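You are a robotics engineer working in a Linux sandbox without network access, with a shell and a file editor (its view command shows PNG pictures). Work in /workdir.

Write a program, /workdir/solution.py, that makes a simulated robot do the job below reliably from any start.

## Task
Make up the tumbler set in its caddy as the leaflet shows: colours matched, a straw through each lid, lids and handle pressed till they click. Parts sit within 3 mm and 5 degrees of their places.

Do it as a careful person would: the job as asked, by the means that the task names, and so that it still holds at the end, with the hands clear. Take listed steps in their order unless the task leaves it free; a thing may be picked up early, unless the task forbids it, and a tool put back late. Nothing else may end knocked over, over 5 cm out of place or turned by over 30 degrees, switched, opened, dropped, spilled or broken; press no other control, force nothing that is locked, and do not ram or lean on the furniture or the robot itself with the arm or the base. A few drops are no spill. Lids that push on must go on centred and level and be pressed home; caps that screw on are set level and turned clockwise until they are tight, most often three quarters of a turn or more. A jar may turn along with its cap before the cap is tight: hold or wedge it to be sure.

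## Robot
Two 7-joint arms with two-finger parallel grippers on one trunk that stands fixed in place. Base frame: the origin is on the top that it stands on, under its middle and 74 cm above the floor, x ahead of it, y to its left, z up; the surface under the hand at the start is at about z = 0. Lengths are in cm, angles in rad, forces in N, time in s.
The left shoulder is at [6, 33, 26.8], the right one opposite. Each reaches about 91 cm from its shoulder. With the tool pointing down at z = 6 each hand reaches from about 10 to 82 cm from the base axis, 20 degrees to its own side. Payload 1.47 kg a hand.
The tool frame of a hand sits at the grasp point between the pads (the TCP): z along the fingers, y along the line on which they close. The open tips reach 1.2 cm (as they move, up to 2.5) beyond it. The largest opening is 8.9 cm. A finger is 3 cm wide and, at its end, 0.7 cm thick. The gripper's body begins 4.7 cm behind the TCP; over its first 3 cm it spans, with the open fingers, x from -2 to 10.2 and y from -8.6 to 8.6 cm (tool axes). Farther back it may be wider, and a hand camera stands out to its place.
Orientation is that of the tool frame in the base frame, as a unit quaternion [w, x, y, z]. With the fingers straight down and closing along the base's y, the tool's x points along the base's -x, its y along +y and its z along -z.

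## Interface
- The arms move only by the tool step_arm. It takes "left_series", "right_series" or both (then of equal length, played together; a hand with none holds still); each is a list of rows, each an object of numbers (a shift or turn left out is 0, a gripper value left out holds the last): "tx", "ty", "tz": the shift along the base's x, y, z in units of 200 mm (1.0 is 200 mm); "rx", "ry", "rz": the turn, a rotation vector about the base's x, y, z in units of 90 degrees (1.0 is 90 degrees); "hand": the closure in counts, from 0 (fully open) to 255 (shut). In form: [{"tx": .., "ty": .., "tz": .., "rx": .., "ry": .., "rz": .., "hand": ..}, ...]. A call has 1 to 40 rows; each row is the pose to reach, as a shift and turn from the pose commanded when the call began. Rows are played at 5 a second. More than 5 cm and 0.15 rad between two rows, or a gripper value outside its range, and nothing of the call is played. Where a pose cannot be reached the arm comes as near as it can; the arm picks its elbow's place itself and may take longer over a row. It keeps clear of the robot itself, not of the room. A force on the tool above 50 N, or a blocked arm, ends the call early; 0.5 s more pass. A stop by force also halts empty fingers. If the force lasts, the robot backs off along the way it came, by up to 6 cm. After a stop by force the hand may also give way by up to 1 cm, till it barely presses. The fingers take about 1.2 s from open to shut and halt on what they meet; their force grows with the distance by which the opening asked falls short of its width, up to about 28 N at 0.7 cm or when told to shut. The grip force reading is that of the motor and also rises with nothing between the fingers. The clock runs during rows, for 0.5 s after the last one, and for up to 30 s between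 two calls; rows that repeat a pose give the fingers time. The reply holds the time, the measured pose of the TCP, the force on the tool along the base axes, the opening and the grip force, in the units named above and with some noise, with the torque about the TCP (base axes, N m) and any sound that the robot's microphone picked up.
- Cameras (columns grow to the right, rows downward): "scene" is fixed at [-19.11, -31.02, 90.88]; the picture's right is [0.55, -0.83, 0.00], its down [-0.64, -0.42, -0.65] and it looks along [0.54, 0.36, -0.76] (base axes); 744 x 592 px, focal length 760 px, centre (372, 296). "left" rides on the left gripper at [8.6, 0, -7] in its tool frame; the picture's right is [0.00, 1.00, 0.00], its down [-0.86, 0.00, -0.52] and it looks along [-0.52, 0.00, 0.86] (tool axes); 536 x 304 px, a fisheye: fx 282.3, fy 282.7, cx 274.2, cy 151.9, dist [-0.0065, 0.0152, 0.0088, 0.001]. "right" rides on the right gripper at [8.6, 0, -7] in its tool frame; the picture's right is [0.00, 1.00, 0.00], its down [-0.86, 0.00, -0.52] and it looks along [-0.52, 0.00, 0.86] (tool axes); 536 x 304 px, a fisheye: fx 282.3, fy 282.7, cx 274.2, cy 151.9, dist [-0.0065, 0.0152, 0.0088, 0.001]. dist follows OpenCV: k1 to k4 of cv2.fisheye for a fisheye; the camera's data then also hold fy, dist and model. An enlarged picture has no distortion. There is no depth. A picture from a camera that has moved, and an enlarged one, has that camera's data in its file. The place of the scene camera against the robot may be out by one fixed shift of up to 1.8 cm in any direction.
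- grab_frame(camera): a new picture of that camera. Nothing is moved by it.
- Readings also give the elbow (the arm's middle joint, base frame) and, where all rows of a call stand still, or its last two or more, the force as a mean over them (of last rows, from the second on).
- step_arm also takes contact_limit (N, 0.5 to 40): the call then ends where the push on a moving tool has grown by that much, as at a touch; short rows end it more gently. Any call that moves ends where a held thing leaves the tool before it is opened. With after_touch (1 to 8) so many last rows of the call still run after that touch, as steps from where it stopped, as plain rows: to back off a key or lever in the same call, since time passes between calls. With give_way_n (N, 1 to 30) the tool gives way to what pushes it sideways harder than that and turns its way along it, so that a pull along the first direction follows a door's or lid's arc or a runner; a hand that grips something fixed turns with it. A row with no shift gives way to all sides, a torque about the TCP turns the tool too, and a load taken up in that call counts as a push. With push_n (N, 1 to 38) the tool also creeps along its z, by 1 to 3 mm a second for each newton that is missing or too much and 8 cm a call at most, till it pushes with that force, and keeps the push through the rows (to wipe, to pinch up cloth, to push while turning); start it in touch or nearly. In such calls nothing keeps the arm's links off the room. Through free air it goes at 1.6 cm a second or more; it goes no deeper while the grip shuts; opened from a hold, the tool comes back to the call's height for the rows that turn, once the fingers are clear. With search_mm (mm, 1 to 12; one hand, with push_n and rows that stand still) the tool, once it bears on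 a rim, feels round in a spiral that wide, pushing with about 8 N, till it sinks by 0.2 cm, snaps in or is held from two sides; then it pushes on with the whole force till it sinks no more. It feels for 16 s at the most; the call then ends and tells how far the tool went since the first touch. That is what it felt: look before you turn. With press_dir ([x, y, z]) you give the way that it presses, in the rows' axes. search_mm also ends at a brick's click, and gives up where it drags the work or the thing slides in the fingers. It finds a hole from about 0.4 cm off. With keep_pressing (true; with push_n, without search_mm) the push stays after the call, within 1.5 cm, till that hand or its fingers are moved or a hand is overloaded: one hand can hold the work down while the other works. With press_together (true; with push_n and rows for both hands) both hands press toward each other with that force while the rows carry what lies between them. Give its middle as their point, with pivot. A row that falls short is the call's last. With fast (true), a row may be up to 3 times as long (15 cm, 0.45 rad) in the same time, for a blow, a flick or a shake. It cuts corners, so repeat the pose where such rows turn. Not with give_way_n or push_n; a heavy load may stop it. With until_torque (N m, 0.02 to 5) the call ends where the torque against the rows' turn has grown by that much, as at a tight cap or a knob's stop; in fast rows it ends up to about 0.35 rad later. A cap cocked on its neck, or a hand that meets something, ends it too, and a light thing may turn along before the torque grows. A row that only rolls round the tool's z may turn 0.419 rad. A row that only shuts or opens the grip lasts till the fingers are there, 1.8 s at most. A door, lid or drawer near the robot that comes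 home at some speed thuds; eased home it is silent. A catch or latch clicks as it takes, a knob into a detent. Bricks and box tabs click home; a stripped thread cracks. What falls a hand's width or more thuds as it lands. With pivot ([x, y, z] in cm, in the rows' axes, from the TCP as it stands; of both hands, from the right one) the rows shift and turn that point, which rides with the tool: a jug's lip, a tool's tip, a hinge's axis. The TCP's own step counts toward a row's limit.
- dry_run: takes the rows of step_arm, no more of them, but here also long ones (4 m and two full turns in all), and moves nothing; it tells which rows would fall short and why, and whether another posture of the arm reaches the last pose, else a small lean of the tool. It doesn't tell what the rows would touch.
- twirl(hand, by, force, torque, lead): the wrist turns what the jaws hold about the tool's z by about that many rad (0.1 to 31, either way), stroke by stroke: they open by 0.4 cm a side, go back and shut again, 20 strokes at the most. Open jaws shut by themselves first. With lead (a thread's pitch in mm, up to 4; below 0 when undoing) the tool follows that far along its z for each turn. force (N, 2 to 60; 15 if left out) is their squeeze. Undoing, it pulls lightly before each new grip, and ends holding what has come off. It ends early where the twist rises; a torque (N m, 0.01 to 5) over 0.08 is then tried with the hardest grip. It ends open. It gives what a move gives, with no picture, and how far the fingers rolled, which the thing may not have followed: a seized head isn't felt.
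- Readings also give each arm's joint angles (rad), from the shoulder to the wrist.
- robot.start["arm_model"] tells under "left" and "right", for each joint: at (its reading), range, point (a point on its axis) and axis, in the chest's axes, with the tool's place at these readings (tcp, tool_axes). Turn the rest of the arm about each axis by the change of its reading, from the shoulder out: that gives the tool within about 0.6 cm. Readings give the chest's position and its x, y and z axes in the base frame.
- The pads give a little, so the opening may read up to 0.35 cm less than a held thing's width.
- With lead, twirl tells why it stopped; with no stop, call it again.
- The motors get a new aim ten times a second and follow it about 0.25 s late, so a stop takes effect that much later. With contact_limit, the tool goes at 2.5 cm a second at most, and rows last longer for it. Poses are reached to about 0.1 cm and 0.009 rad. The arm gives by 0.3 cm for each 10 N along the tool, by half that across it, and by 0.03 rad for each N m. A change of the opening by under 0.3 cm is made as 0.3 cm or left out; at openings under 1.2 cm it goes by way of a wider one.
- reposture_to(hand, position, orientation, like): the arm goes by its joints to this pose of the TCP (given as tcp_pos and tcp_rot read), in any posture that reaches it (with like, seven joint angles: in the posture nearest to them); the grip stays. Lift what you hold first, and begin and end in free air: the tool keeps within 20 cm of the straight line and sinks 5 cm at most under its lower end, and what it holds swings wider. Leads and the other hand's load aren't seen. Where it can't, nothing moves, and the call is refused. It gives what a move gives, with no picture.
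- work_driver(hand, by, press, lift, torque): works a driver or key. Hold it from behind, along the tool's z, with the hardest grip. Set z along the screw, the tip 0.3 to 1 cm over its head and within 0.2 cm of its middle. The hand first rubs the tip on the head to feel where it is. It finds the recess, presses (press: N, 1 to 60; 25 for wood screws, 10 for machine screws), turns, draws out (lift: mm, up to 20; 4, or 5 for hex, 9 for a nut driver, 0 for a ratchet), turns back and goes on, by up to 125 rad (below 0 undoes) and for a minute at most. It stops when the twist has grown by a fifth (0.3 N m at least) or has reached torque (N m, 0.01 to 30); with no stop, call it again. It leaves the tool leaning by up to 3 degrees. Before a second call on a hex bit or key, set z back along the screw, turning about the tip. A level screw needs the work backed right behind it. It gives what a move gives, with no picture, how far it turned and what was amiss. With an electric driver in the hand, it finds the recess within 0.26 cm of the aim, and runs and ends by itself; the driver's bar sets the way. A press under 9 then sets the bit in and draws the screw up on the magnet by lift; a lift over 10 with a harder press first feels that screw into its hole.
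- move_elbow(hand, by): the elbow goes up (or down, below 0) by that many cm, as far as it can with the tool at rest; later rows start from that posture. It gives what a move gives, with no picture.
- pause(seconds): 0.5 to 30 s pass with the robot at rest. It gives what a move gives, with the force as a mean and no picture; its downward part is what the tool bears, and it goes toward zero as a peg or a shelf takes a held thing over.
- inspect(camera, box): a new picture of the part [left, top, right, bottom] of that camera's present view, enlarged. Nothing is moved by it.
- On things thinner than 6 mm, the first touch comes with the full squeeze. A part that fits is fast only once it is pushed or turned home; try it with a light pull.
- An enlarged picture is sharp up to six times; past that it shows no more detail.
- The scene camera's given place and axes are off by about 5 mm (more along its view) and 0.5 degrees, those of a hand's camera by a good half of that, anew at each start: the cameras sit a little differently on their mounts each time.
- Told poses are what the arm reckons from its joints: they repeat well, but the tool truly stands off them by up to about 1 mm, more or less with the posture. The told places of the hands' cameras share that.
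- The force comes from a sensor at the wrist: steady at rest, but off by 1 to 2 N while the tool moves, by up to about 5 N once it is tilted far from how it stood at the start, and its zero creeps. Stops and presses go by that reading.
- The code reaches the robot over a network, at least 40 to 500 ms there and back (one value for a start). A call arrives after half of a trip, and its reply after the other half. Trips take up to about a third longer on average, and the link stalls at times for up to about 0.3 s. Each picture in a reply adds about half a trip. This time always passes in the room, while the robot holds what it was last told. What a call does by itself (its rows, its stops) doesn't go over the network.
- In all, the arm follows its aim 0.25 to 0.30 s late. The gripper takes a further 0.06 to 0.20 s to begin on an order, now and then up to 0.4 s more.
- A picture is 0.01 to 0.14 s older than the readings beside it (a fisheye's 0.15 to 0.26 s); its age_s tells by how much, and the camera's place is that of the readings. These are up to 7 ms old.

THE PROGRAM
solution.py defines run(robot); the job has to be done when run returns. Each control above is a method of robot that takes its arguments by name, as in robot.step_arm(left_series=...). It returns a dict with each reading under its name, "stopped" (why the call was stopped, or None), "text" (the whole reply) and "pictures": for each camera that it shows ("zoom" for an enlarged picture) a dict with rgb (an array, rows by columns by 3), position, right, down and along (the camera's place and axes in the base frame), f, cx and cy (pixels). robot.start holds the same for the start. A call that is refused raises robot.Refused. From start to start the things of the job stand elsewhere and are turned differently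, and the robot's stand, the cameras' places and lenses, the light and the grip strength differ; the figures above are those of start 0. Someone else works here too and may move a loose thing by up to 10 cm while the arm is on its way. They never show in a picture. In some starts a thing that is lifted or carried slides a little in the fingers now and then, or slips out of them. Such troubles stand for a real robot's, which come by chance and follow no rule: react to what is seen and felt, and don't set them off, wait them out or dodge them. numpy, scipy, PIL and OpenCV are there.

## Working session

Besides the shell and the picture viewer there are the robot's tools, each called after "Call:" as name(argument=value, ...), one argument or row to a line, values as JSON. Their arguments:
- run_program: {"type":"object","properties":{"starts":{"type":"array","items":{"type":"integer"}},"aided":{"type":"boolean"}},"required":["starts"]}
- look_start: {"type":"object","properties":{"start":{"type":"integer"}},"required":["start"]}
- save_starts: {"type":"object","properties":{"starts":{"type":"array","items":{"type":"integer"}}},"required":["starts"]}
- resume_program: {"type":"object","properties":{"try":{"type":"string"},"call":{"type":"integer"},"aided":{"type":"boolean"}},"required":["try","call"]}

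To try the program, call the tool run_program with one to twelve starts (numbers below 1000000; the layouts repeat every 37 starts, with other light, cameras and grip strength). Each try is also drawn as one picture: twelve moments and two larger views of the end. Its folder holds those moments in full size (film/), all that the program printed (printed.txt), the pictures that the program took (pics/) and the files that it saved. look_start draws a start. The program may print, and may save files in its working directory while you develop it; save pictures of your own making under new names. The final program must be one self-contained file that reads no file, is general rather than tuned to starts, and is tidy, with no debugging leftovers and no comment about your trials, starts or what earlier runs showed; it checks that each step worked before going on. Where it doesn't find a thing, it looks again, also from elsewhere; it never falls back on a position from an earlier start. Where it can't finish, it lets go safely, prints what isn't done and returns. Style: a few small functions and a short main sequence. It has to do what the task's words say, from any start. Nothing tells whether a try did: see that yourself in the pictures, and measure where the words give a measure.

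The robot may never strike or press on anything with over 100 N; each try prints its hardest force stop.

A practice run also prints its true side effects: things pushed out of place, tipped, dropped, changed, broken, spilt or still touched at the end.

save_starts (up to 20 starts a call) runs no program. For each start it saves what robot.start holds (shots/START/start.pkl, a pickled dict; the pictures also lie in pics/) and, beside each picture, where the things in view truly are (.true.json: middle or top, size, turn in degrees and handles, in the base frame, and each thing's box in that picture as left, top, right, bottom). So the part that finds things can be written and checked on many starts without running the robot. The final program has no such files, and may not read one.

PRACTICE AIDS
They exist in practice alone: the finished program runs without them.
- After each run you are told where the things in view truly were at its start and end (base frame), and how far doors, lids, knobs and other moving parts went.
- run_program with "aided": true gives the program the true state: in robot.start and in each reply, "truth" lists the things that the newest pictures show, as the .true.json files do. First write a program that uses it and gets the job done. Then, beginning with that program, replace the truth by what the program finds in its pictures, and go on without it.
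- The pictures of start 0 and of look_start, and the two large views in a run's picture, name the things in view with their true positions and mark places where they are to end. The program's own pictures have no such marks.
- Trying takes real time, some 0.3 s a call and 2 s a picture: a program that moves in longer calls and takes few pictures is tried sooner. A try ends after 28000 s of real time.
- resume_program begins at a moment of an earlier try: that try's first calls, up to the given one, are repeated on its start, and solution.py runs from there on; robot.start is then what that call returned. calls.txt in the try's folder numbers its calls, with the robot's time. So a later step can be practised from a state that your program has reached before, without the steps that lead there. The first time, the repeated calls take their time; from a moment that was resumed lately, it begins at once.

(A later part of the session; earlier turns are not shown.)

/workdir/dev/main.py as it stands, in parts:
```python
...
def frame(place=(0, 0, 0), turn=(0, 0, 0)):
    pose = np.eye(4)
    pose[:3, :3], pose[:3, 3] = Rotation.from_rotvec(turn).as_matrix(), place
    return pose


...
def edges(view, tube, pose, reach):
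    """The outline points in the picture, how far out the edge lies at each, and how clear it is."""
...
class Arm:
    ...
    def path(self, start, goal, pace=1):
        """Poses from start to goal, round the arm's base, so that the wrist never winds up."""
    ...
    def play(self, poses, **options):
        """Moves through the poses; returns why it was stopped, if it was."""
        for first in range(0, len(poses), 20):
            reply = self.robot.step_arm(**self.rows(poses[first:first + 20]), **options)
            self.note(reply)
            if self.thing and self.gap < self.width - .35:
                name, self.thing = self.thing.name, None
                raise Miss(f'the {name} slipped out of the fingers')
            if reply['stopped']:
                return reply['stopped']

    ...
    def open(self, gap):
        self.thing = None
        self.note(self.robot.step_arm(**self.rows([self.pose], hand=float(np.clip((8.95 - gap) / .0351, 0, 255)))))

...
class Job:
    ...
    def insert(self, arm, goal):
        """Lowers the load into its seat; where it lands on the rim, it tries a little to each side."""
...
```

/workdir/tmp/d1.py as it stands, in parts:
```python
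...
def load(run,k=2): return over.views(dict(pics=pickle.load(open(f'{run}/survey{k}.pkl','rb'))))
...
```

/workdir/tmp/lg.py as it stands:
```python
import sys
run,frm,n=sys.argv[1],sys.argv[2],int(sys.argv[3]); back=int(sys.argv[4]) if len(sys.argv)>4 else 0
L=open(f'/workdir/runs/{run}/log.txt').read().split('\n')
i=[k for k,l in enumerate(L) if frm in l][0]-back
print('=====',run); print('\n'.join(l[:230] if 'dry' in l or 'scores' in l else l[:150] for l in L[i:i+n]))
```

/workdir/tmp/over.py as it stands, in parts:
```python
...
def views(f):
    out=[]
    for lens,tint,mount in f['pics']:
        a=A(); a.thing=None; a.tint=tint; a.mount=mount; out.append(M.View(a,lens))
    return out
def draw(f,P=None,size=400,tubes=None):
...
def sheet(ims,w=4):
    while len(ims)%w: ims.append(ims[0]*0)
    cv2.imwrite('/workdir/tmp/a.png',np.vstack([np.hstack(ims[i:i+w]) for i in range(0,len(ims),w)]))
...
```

```bash
cd /workdir && python tmp/lg.py 033_start33 'after drop' 30 | cut -c1-140; python tmp/lg.py 033_start36 'after drop' 14| cut -c1-140; python tmp/lg.py 033_start29 'after drop' 56 | grep -n "fit#\|Trouble\|pick"| cut -c1-140
```

```text
===== 033_start33
 188   418   after drop [('w lid', [18.2, -6.0, 1.1], 180), ('w lid', [26.4, 8.1, 13.2], 0), ('w lid', [35.2, 23.9, 1.1], 0)]
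Trouble: test drop
 190   422 survey
 216   480   fit#28 locate_caddy q0.22 d[-0.12  0.31  0.  ] t[0.  0.  1.5] -> [20.82  6.78  0.  ]
 216   480     fallen [('w lid', [18.2, -6.0, 1.1], -131.0, 180), ('andle', [44.5, -13.6, 0.8], 168.0, 90)]
 216   480   fit#29 detect q0.49 d[0.38 0.21 0.11] t[-0.1 -0.8  0.8] -> [ 42.32 -24.85   0.42]
 216   480     scores dark120:1.06 dark600:1.01 dark600:0.46 green1:0.72 blue1:1.22 line1:0.66 line1:0.65 line1:0.64
 216   480     gl:(18.5,-6.0) bl:(35.5,24.0) ps:(32.5,-17.0) gs:(33.0,-12.0) bs:(32.5,-22.0) hh:(42.3,-24.9 ax[0.21 0.98 0.01])
 216   480 pick green lid
 216   480     costs [0.8  0.85 1.21 1.87 2.08]
 223   512   fit#30 pick q0.37 d[-0.23  0.32  0.  ] t[0. 0. 0.] -> [18.27 -5.68  0.  ]
 225   518     touch left False [18.25 -5.69  2.58] roll -17 tilt [ 0.2  15.29 -0.  ] gap 7.64 F [-0.3 -0.6 -0.6] j [1.1 0.3 0.2]
 226   518   fit#31 pick q0.44 d[ 0.06 -0.32  0.  ] t[0. 0. 0.] -> [18.33 -6.    0.  ]
 227   522     seize left None [18.27 -5.71  2.6 ] roll -17 tilt [ 0.2  15.29  0.  ] gap 5.84 F [-0.3 -0.6 -0.4] j [1.1 0.3 0.2]
 229   525 place left
 232   529   fit#32 place q0.65 d[-0.09 -0.06  0.  ] t[ 0.  0. -0.] -> [16.93 10.97  0.6 ]
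 233   529   fit#33 regard q0.54 d[ 0.06  0.02 -0.91] t[-0.  0.  0.] -> [10.55 12.9  29.86]
 233   529     held green lid truth-est [-0.02 -0.27 -0.81] tilt 165 est 15.4
 235   539      foot [0.09 0.02 3.48]
 236   542     touch left True [16.89 11.13 14.86] roll 2 tilt [-0.24 15.23 -0.  ] gap 5.84 F [-0.3 -0.6  0.1] j [ 1.  -0.5  0.1]
 236   542      foot [-0.11  0.02  1.02]
 238   546     touch left True [16.95 10.93 14.83] roll 2 tilt [ 0.35 14.92  0.  ] gap 5.84 F [-0.1 -0.6  0.4] j [ 1.  -0.5  0.1]
 238   546      foot [-0.31  0.1   0.99]
 241   549   fit#34 confirm q0.43 d[ 0.83 -0.13  0.  ] t[ 0.  0. -0.] -> [16.45 11.66 12.1 ]
 241   549 press green lid
 246   554   fit#35 confirm q0.44 d[0.21 0.02 0.  ] t[ 0.  0. -0.] -> [16.78 11.11 12.1 ]
 249   564     touch left True [16.78 11.06 17.13] roll 2 tilt [0.1  0.06 0.  ] gap 2.56 F [-0.5 -0.2  0.6] j [ 1.  -0.8  0.1]
Trouble: the green lid did not click
 267   585 survey
 294   644   fit#36 locate_caddy q0.19 d[-0.11  0.29  0.  ] t[0.  0.  1.3] -> [20.83  6.76  0.  ]
===== 033_start36
 180   380   after drop [('w lid', [33.2, -1.6, 1.1], 180), ('w lid', [31.1, 16.6, 13.2], 0), ('w lid', [29.1, 51.5, 1.1], 0)]
Trouble: test drop
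 182   383 survey
 208   437   fit#30 locate_caddy q0.23 d[-0.16  0.21  0.  ] t[0. 0. 1.] -> [28.24 11.47  0.  ]
 208   437     fallen [('w lid', [33.2, -1.6, 1.1], -105.0, 180), ('andle', [33.5, -37.1, 0.8], 77.0, 90)]
 208   437   fit#31 detect q0.51 d[ 0.14 -0.13 -0.15] t[ 0.7  0.1 -0.1] -> [ 22.32 -34.6    0.66]
 208   437   fit#32 detect q0.34 d[ 0.78 -1.73  0.04] t[-4.5 -2.7  0.2] -> [ 23.61 -32.5    6.23]
 208   437   fit#33 detect q0.07 d[ 0.33 -0.29 -0.8 ] t[-1.7 -2.  -0. ] -> [22.85 -9.45  0.47]
 208   437     scores dark120:1.16 dark600:0.94 dark600:0.63 dark600:0.55 green1:0.94 blue1:1.13 line1:0.66 line1:0.66 line1:0.61
 208   437     gl:(33.5,-1.5) bl:(29.0,51.5) ps:(26.0,-22.5) gs:(24.0,-18.0) bs:(21.5,-14.0) hh:(22.3,-34.6 ax[ 0.98 -0.22 -0.  ])
 208   437 pick green lid
 208   437     costs [0.79 0.79 0.82 0.88 1.32]
 215   472   fit#34 pick q0.31 d[-0.54  0.03  0.  ] t[0. 0. 0.] -> [32.96 -1.47  0.  ]
 217   478     touch left False [32.97 -1.48  2.62] roll 7 tilt [ 0.04 14.94  0.  ] gap 7.6 F [ 0.1 -0.2 -0.2] j [0.4 0.5 0.5]
3:Trouble: test drop
5: 211   514   fit#29 locate_caddy q0.23 d[0.05 0.07 0.  ] t[0.  0.  1.9] -> [38.06 -1.07  0.  ]
7: 211   514   fit#30 detect q0.49 d[-0.3  -0.31 -0.04] t[-0.1  0.9  0.1] -> [ 40.19 -17.54   1.1 ]
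10: 211   514 pick green lid
18: 224   551   fit#31 pick q0.30 d[0.1  0.04 0.  ] t[0. 0. 0.] -> [27.1  -5.96  0.  ]
19:Trouble: the green lid is not where it should be
21: 256   632   fit#32 locate_caddy q0.24 d[0.04 0.08 0.  ] t[0. 0. 2.] -> [38.06 -1.06  0.  ]
23: 256   632   fit#33 detect q0.52 d[ 0.04 -0.39 -0.01] t[-0.2  0.9 -0.1] -> [ 40.12 -17.59   0.76]
26: 256   632 pick green lid
51: 286   678   fit#34 pick q0.29 d[-0.39 -0.01  0.  ] t[0. 0. 0.] -> [27.11 -6.01  0.  ]
52:Trouble: the green lid is not where it should be
54: 318   758   fit#35 locate_caddy q0.25 d[0.04 0.08 0.  ] t[ 0.   0.  -1.1] -> [38.07 -1.05  0.  ]
56: 318   758   fit#36 detect q0.47 d[-0.16 -0.34 -0.03] t[-0.1  0.6  0. ] -> [ 40.17 -17.56   0.96]
```

```bash
cd /workdir && cat > tmp/d20.py <<'E'
import sys; sys.path.insert(0,'/workdir/tmp')
from over import *
ims=[]
for run,ns in (('033_start33',(30,31,33,34,35)),('033_start36',(34,35)),('033_start29',(31,)),('033_start31',None)):
    F=pickle.load(open(f'/workdir/runs/{run}/fits.pkl','rb'))
    if ns is None: ns=[f['n'] for f in F if f['who'] in('pick','regard','confirm') and abs(f['tubes'][0][2]-2.92)<.01][:4]
    ims+=[im for f in F if f['n'] in ns for im in draw(f,size=400)]
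sheet(ims,4)
E
python tmp/d20.py
```

```text
(no output)
```

View /workdir/tmp/a.png

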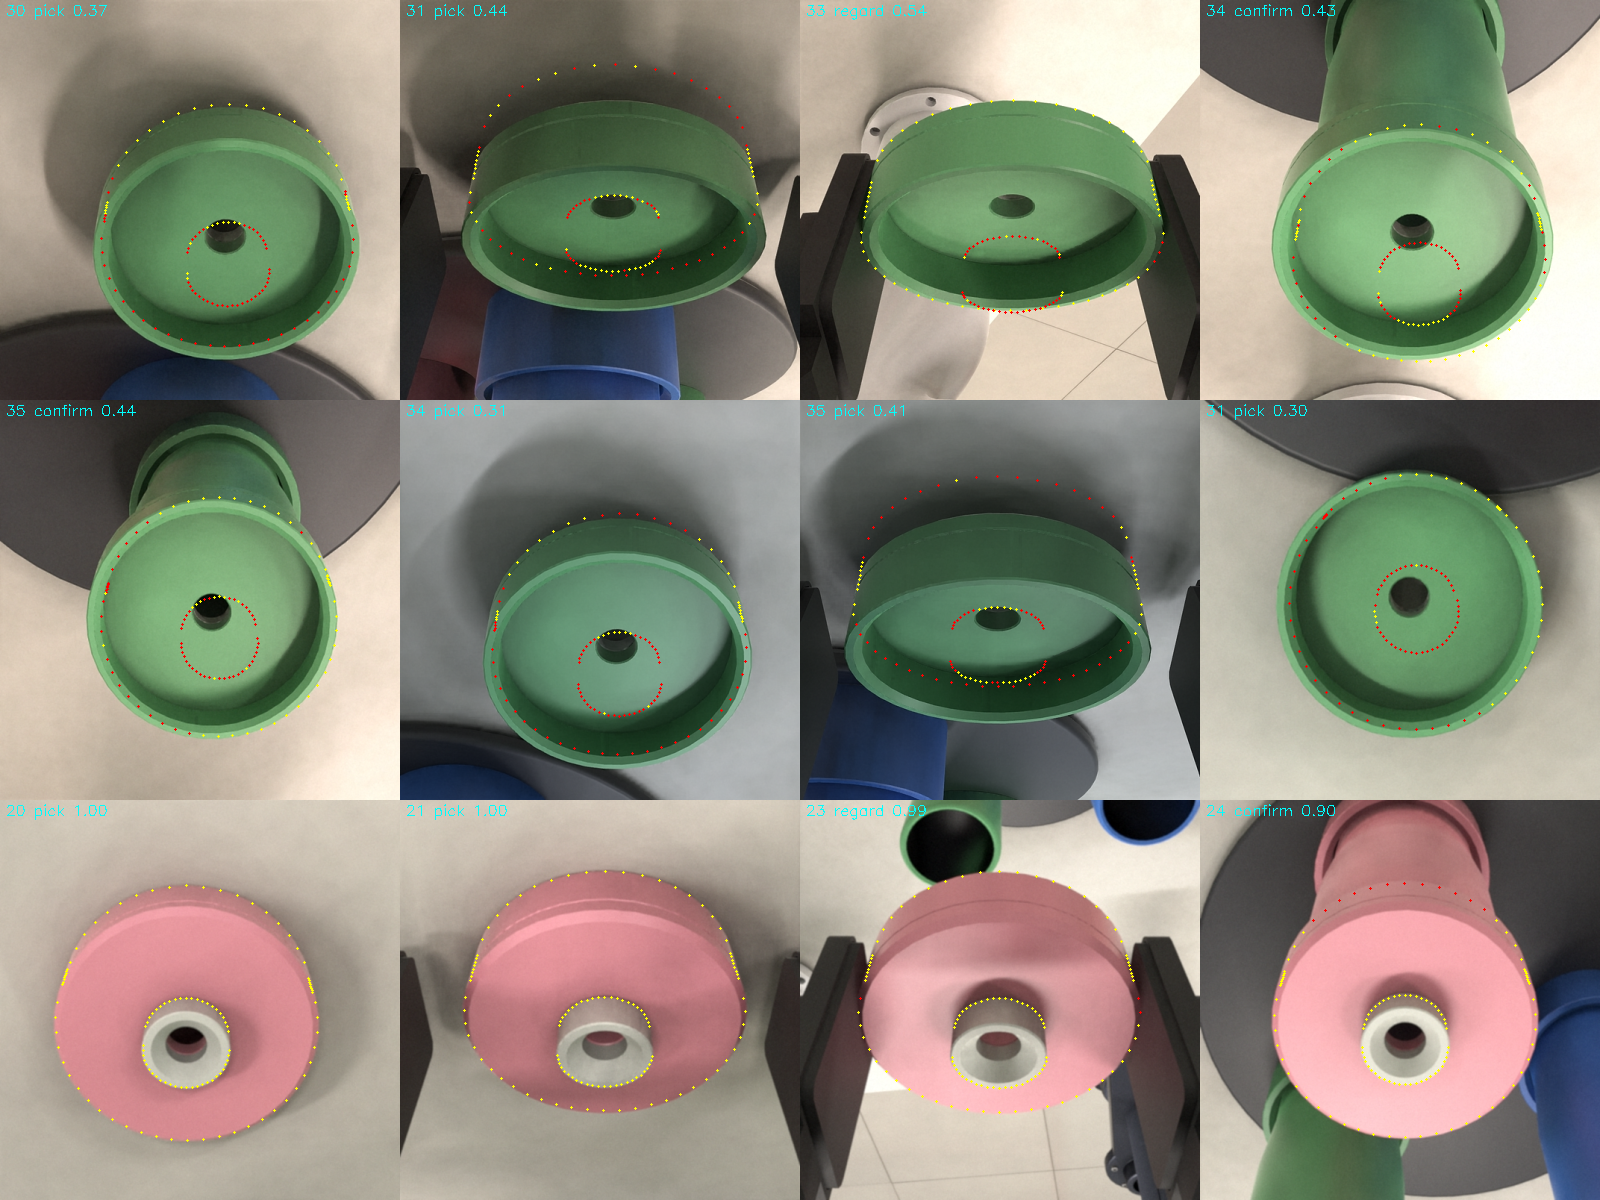

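```bash
cd /workdir && for d in runs/*/; do [ -f $d/log.txt ] && grep -B12 -A1 "slip at" $d/log.txt | awk -v d=$(basename $d) '/seize/{s=$1" "$2" "$6" "$7" "$8" "$9} /pick|place|hand_over/{w=$3} /slip at/{print d, "seize:",s,"| last",w,"|",$0; getline; print "      ",$0}'; done | cut -c1-170 | paste - - | sed 's/  */ /g;s/Trouble: the//;s/slipped out of the fingers//' ; ls runs | wc -l
```

```text
019_start10 seize: 86 169 [36.87 22.9 11.08] roll | last fit#11 | 88 171 slip at [37. 22.83 27.13]	  green tumbler 
019_start28 seize: 69 149 [28.35 56.41 11.07] roll | last place | 73 154 slip at [37.82 34.08 31.89]	  pink tumbler 
019_start28 seize: 415 937 [33.67 -1.38 2.97] roll | last fit#63 | 416 939 slip at [33.84 -1.49 5.01]	  handle 
019_start28 seize: 456 1044 [33.53 -1.53 2.92] roll | last fit#67 | 458 1047 slip at [33.68 -1.64 22.79]	  handle 
020_start10 seize: 110 212 [46.57 18.77 11.09] roll | last fit#16 | 112 215 slip at [46.54 18.83 32. ]	  blue tumbler 
020_start13 seize: 67 142 [44.42 35.56 11.08] roll | last place | 71 147 slip at [39.62 26.65 31.86]	  pink tumbler 
020_start20 seize: 65 157 [47.86 22.3 11.04] roll | last fit#7 | 67 161 slip at [47.82 22.3 31.89]	  pink tumbler 
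020_start21 seize: 292 523 [ 40.2 -11.47 17.08] | last place | 296 528 slip at [40.25 6.14 37.32]	  blue straw 
027_start21 seize: 113 222 [49.61 55.18 11.06] roll | last fit#16 | 115 225 slip at [49.59 55.12 27. ]	  blue tumbler 
027_start22 seize: 110 216 [44.86 39.91 11. ] | last place | 114 223 slip at [32.64 14.25 31.89]	  blue tumbler 
027_start22 seize: 229 468 [42.9 -9.97 2.61] roll | last place | 233 473 slip at [42.51 1.8 30.03]	  green lid 
027_start25 seize: 88 189 [29.35 30.84 11.05] roll | last fit#12 | 97 207 slip at [37.62 5.74 16.02]	  green tumbler 
033_start30 seize: 89 178 [18.67 38.23 11.01] roll | last fit#12 | 97 188 slip at [34.56 15.04 28.62]	  green tumbler 
95
```

```bash
cd /workdir && cat > tmp/d21.py <<'E'
import sys,glob,pickle,numpy as np,collections
sys.path.insert(0,'/workdir/dev'); import main as M
np.set_printoptions(precision=2,suppress=True,linewidth=170)
D=collections.defaultdict(list)
for p in sorted(glob.glob('runs/0[23]*/fits.pkl')):
    for f in pickle.load(open(p,'rb')):
        if f['who'] in('pick','confirm','place','hand_over','detect','regard'):
            g=f['pose'][0][1] if isinstance(f['pose'],list) else f['pose']
            d=M.norm((M.inv(g)@f['out'])[:3,3])
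            D[f['who'],f['tubes'][0][2],bool(g[2,2]>.9)].append((round(f['q'],2),round(d,2),p[5:16].replace('start',''),f['n']))
for k in sorted(D):
    v=sorted(D[k]); print(k,len(v),'med',v[len(v)//2][0],'low',[(float(a),float(b),c,d) for a,b,c,d in v[:7]], 'far',sorted(float(x[1]) for x in v)[-6:] if k[0]=='confirm' else '')
E
python tmp/d21.py | sed "s/[ ']//g"
```

```text
(confirm,0.4,True)52med0.5low[(0.4,0.12,027_22,58),(0.44,0.05,020_9/,58),(0.45,0.05,020_9/,53),(0.45,0.14,027_24,58),(0.46,0.04,020_12,43),(0.46,0.04,020_20,70),(0.46,0.06,027_27,53)]far[0.12,0.12,0.12,0.14,0.14,0.16]
(confirm,0.8,True)30med0.69low[(0.36,0.14,020_10,68),(0.39,0.17,033_31,64),(0.43,0.08,020_9/,66),(0.43,0.15,020_20,83),(0.51,0.14,031_27,21),(0.52,0.23,020_18,60),(0.59,0.11,020_13,85)]far[0.15,0.16,0.17,0.17,0.17,0.23]
(confirm,2.53,True)72med0.74low[(0.28,0.34,033_30,20),(0.52,0.15,020_13,40),(0.56,0.09,033_35,15),(0.56,0.15,027_35,15),(0.57,0.06,027_35,10),(0.58,0.11,020_18,9),(0.62,0.15,033_31,14)]far[0.21,0.23,0.24,0.27,0.28,0.34]
(confirm,2.92,True)130med0.89low[(0.27,0.19,033_33,43),(0.28,0.25,033_36,53),(0.31,0.21,033_36,57),(0.32,1.04,033_33,46),(0.33,0.34,033_36,52),(0.33,0.71,033_36,47),(0.34,0.86,033_36,46)]far[0.43,0.53,0.71,0.84,0.86,1.04]
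(detect,0.4,False)13med0.22low[(0.12,0.68,027_35,66),(0.15,0.56,027_27,48),(0.17,1.28,027_35,65),(0.2,0.4,027_35,50),(0.2,0.65,027_27,56),(0.22,0.17,027_27,63),(0.22,0.47,027_25,55)]far
(detect,0.8,False)186med0.46low[(0.06,0.41,033_36,6),(0.06,0.58,020_19,5),(0.07,0.39,033_36,41),(0.07,0.73,020_9/,5),(0.07,0.91,033_36,33),(0.08,0.19,020_20,5),(0.08,0.76,020_9/,37)]far
(detect,2.53,False)63med0.09low[(0.02,0.16,020_20,13),(0.03,0.22,020_20,20),(0.03,0.48,033_30,24),(0.03,1.06,033_30,50),(0.04,0.21,020_13,12),(0.04,0.26,020_13,18),(0.04,0.56,020_13,29)]far
(hand_over,0.4,False)4med0.74low[(0.3,0.25,027_24,55),(0.67,0.15,027_35,74),(0.74,0.38,031_27,10),(0.75,0.93,027_25,63)]far
(hand_over,0.8,False)15med0.69low[(0.59,0.36,020_13,81),(0.61,0.14,020_18,55),(0.62,0.06,033_35,65),(0.65,0.09,020_9/,61),(0.66,0.24,031_27,16),(0.67,0.22,020_20,78),(0.68,0.63,033_31,59)]far
(hand_over,2.53,False)5med0.85low[(0.83,0.39,020_10,24),(0.84,0.16,030_21,9),(0.85,0.36,027_22,24),(0.86,0.31,020_13,37),(0.91,0.14,020_20,29)]far
(pick,0.4,False)11med0.48low[(0.29,0.19,031_27,5),(0.35,0.08,027_35,61),(0.36,0.73,031_27,8),(0.38,0.41,027_24,54),(0.4,0.38,027_35,67),(0.48,0.11,027_24,53),(0.49,0.06,031_27,9)]far
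(pick,0.4,True)150med0.72low[(0.05,0.14,020_21,58),(0.16,0.05,020_21,67),(0.16,0.36,020_21,64),(0.19,0.37,020_21,52),(0.21,0.24,020_21,55),(0.23,0.73,020_21,61),(0.26,0.2,024_24,10)]far
(pick,0.8,False)33med0.73low[(0.21,0.09,033_35,59),(0.34,0.13,020_20,76),(0.49,0.21,020_2/,56),(0.52,0.1,027_25,68),(0.53,0.15,033_31,58),(0.53,0.24,020_15,54),(0.57,0.13,031_27,15)]far
(pick,2.53,False)12med0.66low[(0.07,0.19,020_20,14),(0.54,0.11,020_13,36),(0.56,0.62,030_21,7),(0.59,0.38,027_22,22),(0.63,0.37,020_13,35),(0.64,0.33,030_21,8),(0.66,0.41,020_13,19)]far
(pick,2.53,True)146med0.87low[(0.71,0.03,033_35,6),(0.72,0.03,027_35,6),(0.73,0.16,033_30,5),(0.74,0.03,033_30,11),(0.74,0.03,033_31,6),(0.74,0.04,020_15,6),(0.74,0.06,020_2/,8)]far
(pick,2.92,True)190med0.95low[(0.06,1.43,027_35,22),(0.08,0.4,023_25,10),(0.12,1.19,020_9/,34),(0.29,0.39,033_29,34),(0.3,0.1,033_29,31),(0.31,0.55,033_36,34),(0.31,0.72,033_29,37)]far
(place,0.82,True)15med0.85low[(0.75,0.02,020_15,57),(0.75,0.04,033_35,67),(0.79,0.05,020_20,80),(0.81,0.01,020_18,57),(0.81,0.02,033_31,61),(0.83,0.02,020_9/,63),(0.83,0.07,020_19,58)]far
(place,2.53,True)67med0.72low[(0.56,0.12,033_29,23),(0.59,0.15,020_10,42),(0.64,0.2,020_12,29),(0.64,0.26,020_20,45),(0.64,0.31,033_33,22),(0.65,0.11,033_33,32),(0.65,0.16,033_35,40)]far
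(place,2.89,True)72med0.89low[(0.8,0.08,020_35,18),(0.8,0.11,020_12,13),(0.81,0.02,027_35,18),(0.81,0.08,033_29,13),(0.81,0.1,027_25,24),(0.81,0.16,020_9/,13),(0.81,0.16,033_35,18)]far
(place,2.92,True)52med0.97low[(0.89,0.19,027_22,56),(0.94,0.19,020_15,40),(0.95,0.18,020_15,45),(0.96,0.01,020_14,50),(0.96,0.06,020_10,58),(0.96,0.09,020_21,40),(0.96,0.11,027_25,64)]far
(regard,0.4,False)52med0.89low[(0.73,0.11,020_20,74),(0.74,0.1,027_25,48),(0.75,0.3,020_10,59),(0.77,0.15,027_22,57),(0.78,0.1,027_35,54),(0.79,0.09,020_12,52),(0.8,0.22,020_13,77)]far
(regard,0.8,False)15med0.88low[(0.84,0.1,020_14,58),(0.84,0.27,020_20,81),(0.85,0.03,027_25,72),(0.86,0.07,020_12,59),(0.86,0.08,027_24,64),(0.86,0.19,020_2/,60),(0.86,0.27,020_18,58)]far
(regard,2.53,False)72med0.78low[(0.67,0.19,020_2/,15),(0.7,0.12,027_27,18),(0.71,0.1,027_22,8),(0.71,0.12,033_35,9),(0.71,0.16,027_21,8),(0.72,0.05,020_35,9),(0.72,0.13,033_30,13)]far
(regard,2.92,False)67med0.95low[(0.52,0.02,033_29,51),(0.52,0.03,033_29,47),(0.53,0.13,020_35,30),(0.53,0.18,033_29,45),(0.53,0.91,033_36,37),(0.54,0.9,033_29,40),(0.54,0.91,033_33,33)]far
```

```bash
cd /workdir && cat > tmp/d22.py <<'E'
import sys,glob,pickle,numpy as np,collections
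sys.path.insert(0,'/workdir/dev'); import main as M
np.set_printoptions(precision=1,suppress=True,linewidth=170)
for p in sorted(glob.glob('runs/0[23]*/fits.pkl')):
    L=[(f['n'],round(float(f['q']),2),f['out'][:3,3].round(0).tolist()) for f in pickle.load(open(p,'rb')) if f['who']=='detect' and f['tubes'][0][2]==2.53]
    if L: print(p[5:16],str(L[:7]).replace('.0,',',').replace(' ',''))
E
python tmp/d22.py; python tmp/lg.py 033_start30 'slip at' 22 8; python tmp/over.py runs/033_start30 20
```

```text
020_start10 [(19,0.42,[48,23,2.0]),(20,0.07,[57,32,2.0]),(21,0.04,[27,-4,2.0])]
020_start13 [(10,0.4,[60,36,3.0]),(11,0.29,[48,33,2.0]),(12,0.04,[57,30,3.0]),(16,0.35,[48,33,2.0]),(17,0.36,[48,33,2.0]),(18,0.04,[57,30,3.0]),(22,0.39,[60,35,3.0])]
020_start20 [(11,0.13,[60,25,3.0]),(12,0.06,[54,20,3.0]),(13,0.02,[58,20,3.0]),(18,0.25,[51,21,2.0]),(19,0.06,[54,19,3.0]),(20,0.03,[57,17,2.0]),(24,0.48,[50,21,2.0])]
027_start21 [(19,0.28,[30,62,2.0]),(20,0.08,[11,9,0.0]),(21,0.04,[11,7,1.0]),(24,0.34,[30,62,3.0]),(25,0.04,[11,7,2.0]),(28,0.32,[30,62,2.0]),(29,0.04,[11,7,2.0])]
027_start22 [(19,0.46,[24,-5,2.0]),(20,0.08,[44,48,3.0]),(21,0.09,[45,50,2.0])]
027_start25 [(18,0.08,[43,6,3.0]),(19,0.1,[58,35,2.0]),(20,0.09,[42,10,2.0])]
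030_start21 [(5,0.32,[30,62,2.0]),(6,0.07,[12,11,1.0])]
033_start30 [(17,0.06,[58,47,2.0]),(18,0.19,[71,58,2.0]),(19,0.06,[32,21,2.0]),(23,0.21,[59,59,1.0]),(24,0.03,[32,21,3.0]),(25,0.1,[59,46,3.0]),(33,0.14,[59,45,3.0])]
===== 033_start30
  88   175   fit#11 pick q0.74 d[-0.03 -0.02  0.  ] t[0. 0. 0.] -> [18.56 38.18  0.  ]
  89   178     seize left None [18.67 38.23 11.01] roll 8 tilt [ 0.09 14.86  0.  ] gap 4.96 F [0.  0.4 0.2] j [-0.3 -0.9 -0.2]
  91   180 place left
  94   184   fit#12 place q0.91 d[ 0.07 -0.25  0.  ] t[ 0.  0. -0.] -> [34.51 15.03  0.  ]
  95   184   fit#13 regard q0.72 d[ 0.04 -0.   -0.13] t[-0.   0.1  0. ] -> [27.25 12.19 31.22]
  95   184     held green tumbler truth-est [ 0.04 -0.09 -0.1 ] tilt 15 est 14.9
  97   188 heard: thud
  97   188 STOP stopped in row 1 (left hand): the held thing left the tool; the commanded pose is now the measured one
  97   188     slip at [34.56 15.04 28.62]
Trouble: the green tumbler slipped out of the fingers
  99   190 survey
 125   240 reposture right [0.407, 0.112, 0.058, 1.096, -0.014, 1.932, -1.115]
 129   247   fit#14 locate_caddy q0.28 d[-0.07 -0.04  0.  ] t[ 0.   0.  -1.7] -> [31.43 10.04  0.  ]
 129   247     fallen [('mbler', [33.4, 15.0, 7.4], -77.0, 11), ('andle', [15.8, -13.8, 0.8], -112.0, 90)]
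 129   247   fit#15 detect q0.58 d[0.09 0.76 0.33] t[ 1.   0.6 -1.6] -> [ 26.42 -18.09   0.71]
 129   247   fit#16 detect q0.33 d[ 0.74  1.1  -0.17] t[ 2.  -2.5 -0. ] -> [ 26.66 -15.15   6.33]
 129   247   fit#17 detect q0.06 d[ 0.13  0.31 -0.17] t[ 2.9 -0.3  0. ] -> [58.44 46.84  2.32]
 129   247   fit#18 detect q0.19 d[ 0.27 -0.48 12.18] t[   0.  -177.2   -4. ] -> [70.64 57.88  2.18]
 129   247   fit#19 detect q0.06 d[ 0.42 -0.33  0.34] t[ 0.3  0.8 -0. ] -> [31.79 20.58  2.03]
 129   247     scores dark120:1.28 dark600:0.98 dark600:0.54 dark600:0.44 green1:0.37 green120:1.01 green120:0.89 green120:0.86 blue1:0.97 pink1:1.09 green1:1.24 blue1:1.13 line1:0.67 line1:0.61 line1:0.60
 129   247     gt:(70.6,57.9 ax[-0.99  0.1   0.05]) bt:(35.0,40.0) pl:(32.0,51.0) gl:(43.5,-8.0) bl:(35.0,29.0) ps:(34.0,-19.0) gs:(34.0,-14.0) bs:(33
 134   267   fit#20 confirm q0.28 d[-0.2  -0.27  0.  ] t[ 0.  0. -0.] -> [34.36 14.82  0.6 ]
```

View /workdir/tmp/a.png

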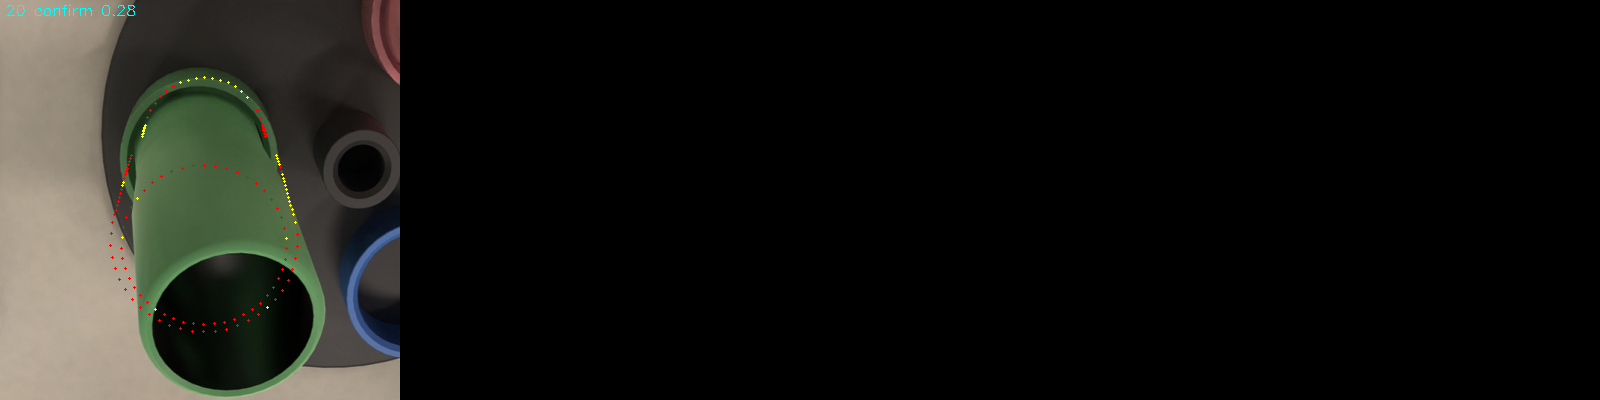

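```bash
cd /workdir && tail -14 runs/033_start36/log.txt | cut -c1-170; python tmp/lg.py 033_start35 'handle is not' 16 9; cat > tmp/d23.py <<'E'
import sys; sys.path.insert(0,'/workdir/tmp')
from over import *
np.set_printoptions(precision=2,suppress=True,linewidth=170)
for run,ns in (('033_start33',(30,31)),('033_start36',(34,35)),('033_start29',(31,34))):
  for f in pickle.load(open(f'/workdir/runs/{run}/fits.pkl','rb')):
    if f['n'] in ns:
        V=views(f); P,q=M.fit(V,[M.Tube('green',1,2.92,0,1.38)],f['out']@M.frame(2.2*M.Z,np.pi*M.Y),M.STANDING,.8)
        res=[]
        for r in np.arange(.36,.6,.02):
            for z in np.arange(.7,1.4,.05):
                p,o,off,c=M.edges(V[0],M.Tube('green',-1,r,z,z),P,.2); res.append((np.mean(c*np.exp(-(off/.04)**2)),r,z))
        print(run,f['n'],P[:3,3],'%.2f'%q,np.array(max(res)))
E
python tmp/d23.py
```

```text
 390   810   fit#53 confirm q0.28 d[0.08 0.24 0.  ] t[0. 0. 0.] -> [22.39 11.14 12.1 ]
Trouble: the green lid is not where it should be
 392   812 survey
 421   878   fit#54 locate_caddy q0.18 d[-0.12  0.21  0.  ] t[ 0.  0. -2.] -> [28.26 11.49  0.  ]
 421   878     fallen [('w lid', [22.2, 10.8, 13.5], -120.0, 180), ('andle', [33.5, -37.1, 0.8], 77.0, 90)]
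 421   878   fit#55 detect q0.50 d[ 0.06 -0.15 -0.18] t[ 0.6 -0.2  0.2] -> [ 22.29 -34.61   0.74]
 421   878   fit#56 detect q0.31 d[ 2.09 -0.35 -0.33] t[-0.3 -6.2 -0.3] -> [ 23.48 -31.98   5.09]
 421   878     scores dark120:1.23 dark600:0.95 dark600:0.60 dark600:0.49 blue1:1.15 line1:0.65 line1:0.65 line1:0.62
 421   878     bl:(29.0,51.5) ps:(24.0,-18.0) gs:(26.0,-22.5) bs:(21.5,-14.0) hh:(22.3,-34.6 ax[ 0.98 -0.22  0.  ])
 421   878 press green lid
 426   899   fit#57 confirm q0.31 d[0.04 0.2  0.  ] t[0. 0. 0.] -> [22.42 11.18 12.1 ]
 429   909     touch right True [22.52 11.27 17.05] roll 6 tilt [ 0.13 -0.39 -0.  ] gap 2.56 F [0.2 0.4 0.1] j [0.9 0.1 0.3]
Trouble: the green lid did not click
Not done: green lid, blue lid, pink straw, green straw, blue straw, handle
===== 033_start35
 345   673   fit#57 regard q0.89 d[-0.1   0.02 -0.07] t[-0.  -0.1 -0. ] -> [25.88  1.59 36.71]
 345   673     held blue straw truth-est [-0.14  0.07 -0.07] tilt 0 est 1.0
 347   678      foot [ 0.02  0.01 15.59]
 350   692     touch right True [27.38  4.97 17.79] roll 7 tilt [-0.   -0.41 -0.  ] gap 0.76 F [-0.5 -0.3  0.7] j [ 0.5 -0.1  0.5]
 350   692      foot [ 0.02 -0.03  0.02]
 353   695   fit#58 confirm q0.50 d[ 0.03 -0.04  0.  ] t[0. 0. 0.] -> [27.36  4.9   1.25]
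 353   695 pick handle
 353   695     costs [2.95 3.81 7.   8.57 8.8 ]
 359   710   fit#59 pick q0.21 d[-0.07  0.05 -0.02] t[ 0.4 -0.   0. ] -> [27.01 -6.12  1.25]
Trouble: the handle is not where it should be
 361   712 survey
 390   776   fit#60 locate_caddy q0.22 d[-0.08 -0.17  0.  ] t[0.  0.  1.9] -> [26.51 -0.82  0.  ]
 390   776     fallen [('andle', [36.4, -12.9, 1.1], 63.0, 92)]
 390   776   fit#61 detect q0.43 d[-0.67  0.01  0.18] t[0.1 1.1 0.1] -> [26.17 -7.57  1.47]
 390   776   fit#62 detect q0.16 d[-0.11 -0.11 -0.15] t[ 0.  -2.7 -0. ] -> [ 33.53 -35.19   0.91]
 390   776     scores dark120:1.32 dark600:0.61 dark600:0.54 dark600:0.45
033_start33 30 [18.32 -5.99  2.2 ] 0.98 [0.95 0.46 1.  ]
033_start33 31 [18.32 -5.93  2.2 ] 0.94 [0.81 0.46 1.05]
033_start36 34 [33.21 -1.65  2.2 ] 1.00 [0.92 0.46 1.05]
033_start36 35 [33.18 -1.56  2.2 ] 0.98 [0.84 0.46 1.  ]
033_start29 31 [27.12 -5.76  2.2 ] 1.00 [0.99 0.46 1.05]
033_start29 34 [27.11 -5.76  2.2 ] 1.00 [0.99 0.46 1.1 ]
```

```bash
cd /workdir && tail -12 runs/033_start29/log.txt | cut -c1-170; tail -12 runs/033_start29/calls.txt | cut -c1-150; python tmp/over.py runs/033_start35 59 63 64 69
```

```text
 468  1116     touch left True [42.95  0.7  15.13] roll -29 tilt [ 0.29 -0.22 -0.  ] gap 5.85 F [ 1.   0.5 -0.1] j [ 1.4  0.2 -0.8]
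 468  1116      foot [ 0.02 -0.36  1.22]
 470  1120     touch left True [42.77  1.22 15.11] roll -29 tilt [ 0.1  -0.35 -0.  ] gap 5.85 F [0.7 0.3 0. ] j [ 1.4  0.2 -0.7]
 470  1120      foot [0.02 0.18 1.2 ]
 472  1124     touch left True [42.61  0.83 15.1 ] roll -29 tilt [ 0.1  -0.35 -0.  ] gap 5.85 F [0.7 0.2 0.4] j [ 1.4  0.2 -0.7]
 472  1124      foot [-0.26 -0.13  1.19]
 474  1128     touch left True [43.05  1.05 15.12] roll -30 tilt [ 0.14 -0.6  -0.  ] gap 5.85 F [0.7 0.2 0.5] j [ 1.4  0.2 -0.7]
 474  1128      foot [ 0.23 -0.08  1.21]
Trouble: the green lid did not go into its place
 475  1129 set_down left
 480  1150     touch left True [35.04 19.96  2.71] roll 24 tilt [-0.   -0.34 -0.  ] gap 5.85 F [ 0.6 -0.3  0.4] j [ 1.2 -0.1 -0.8]
Not done: green lid, blue lid, pink straw, green straw, blue straw, handle
472 1123.9 s step_arm
473 1125.4 s step_arm
474 1127.8 s step_arm
475 1129.3 s step_arm
476 1130.3 s dry_run
477 1132.3 s step_arm
478 1135.5 s step_arm
479 1147.2 s step_arm
480 1149.6 s step_arm
481 1151.5 s step_arm
482 1154.1 s step_arm
483 1158.9 s step_arm
```

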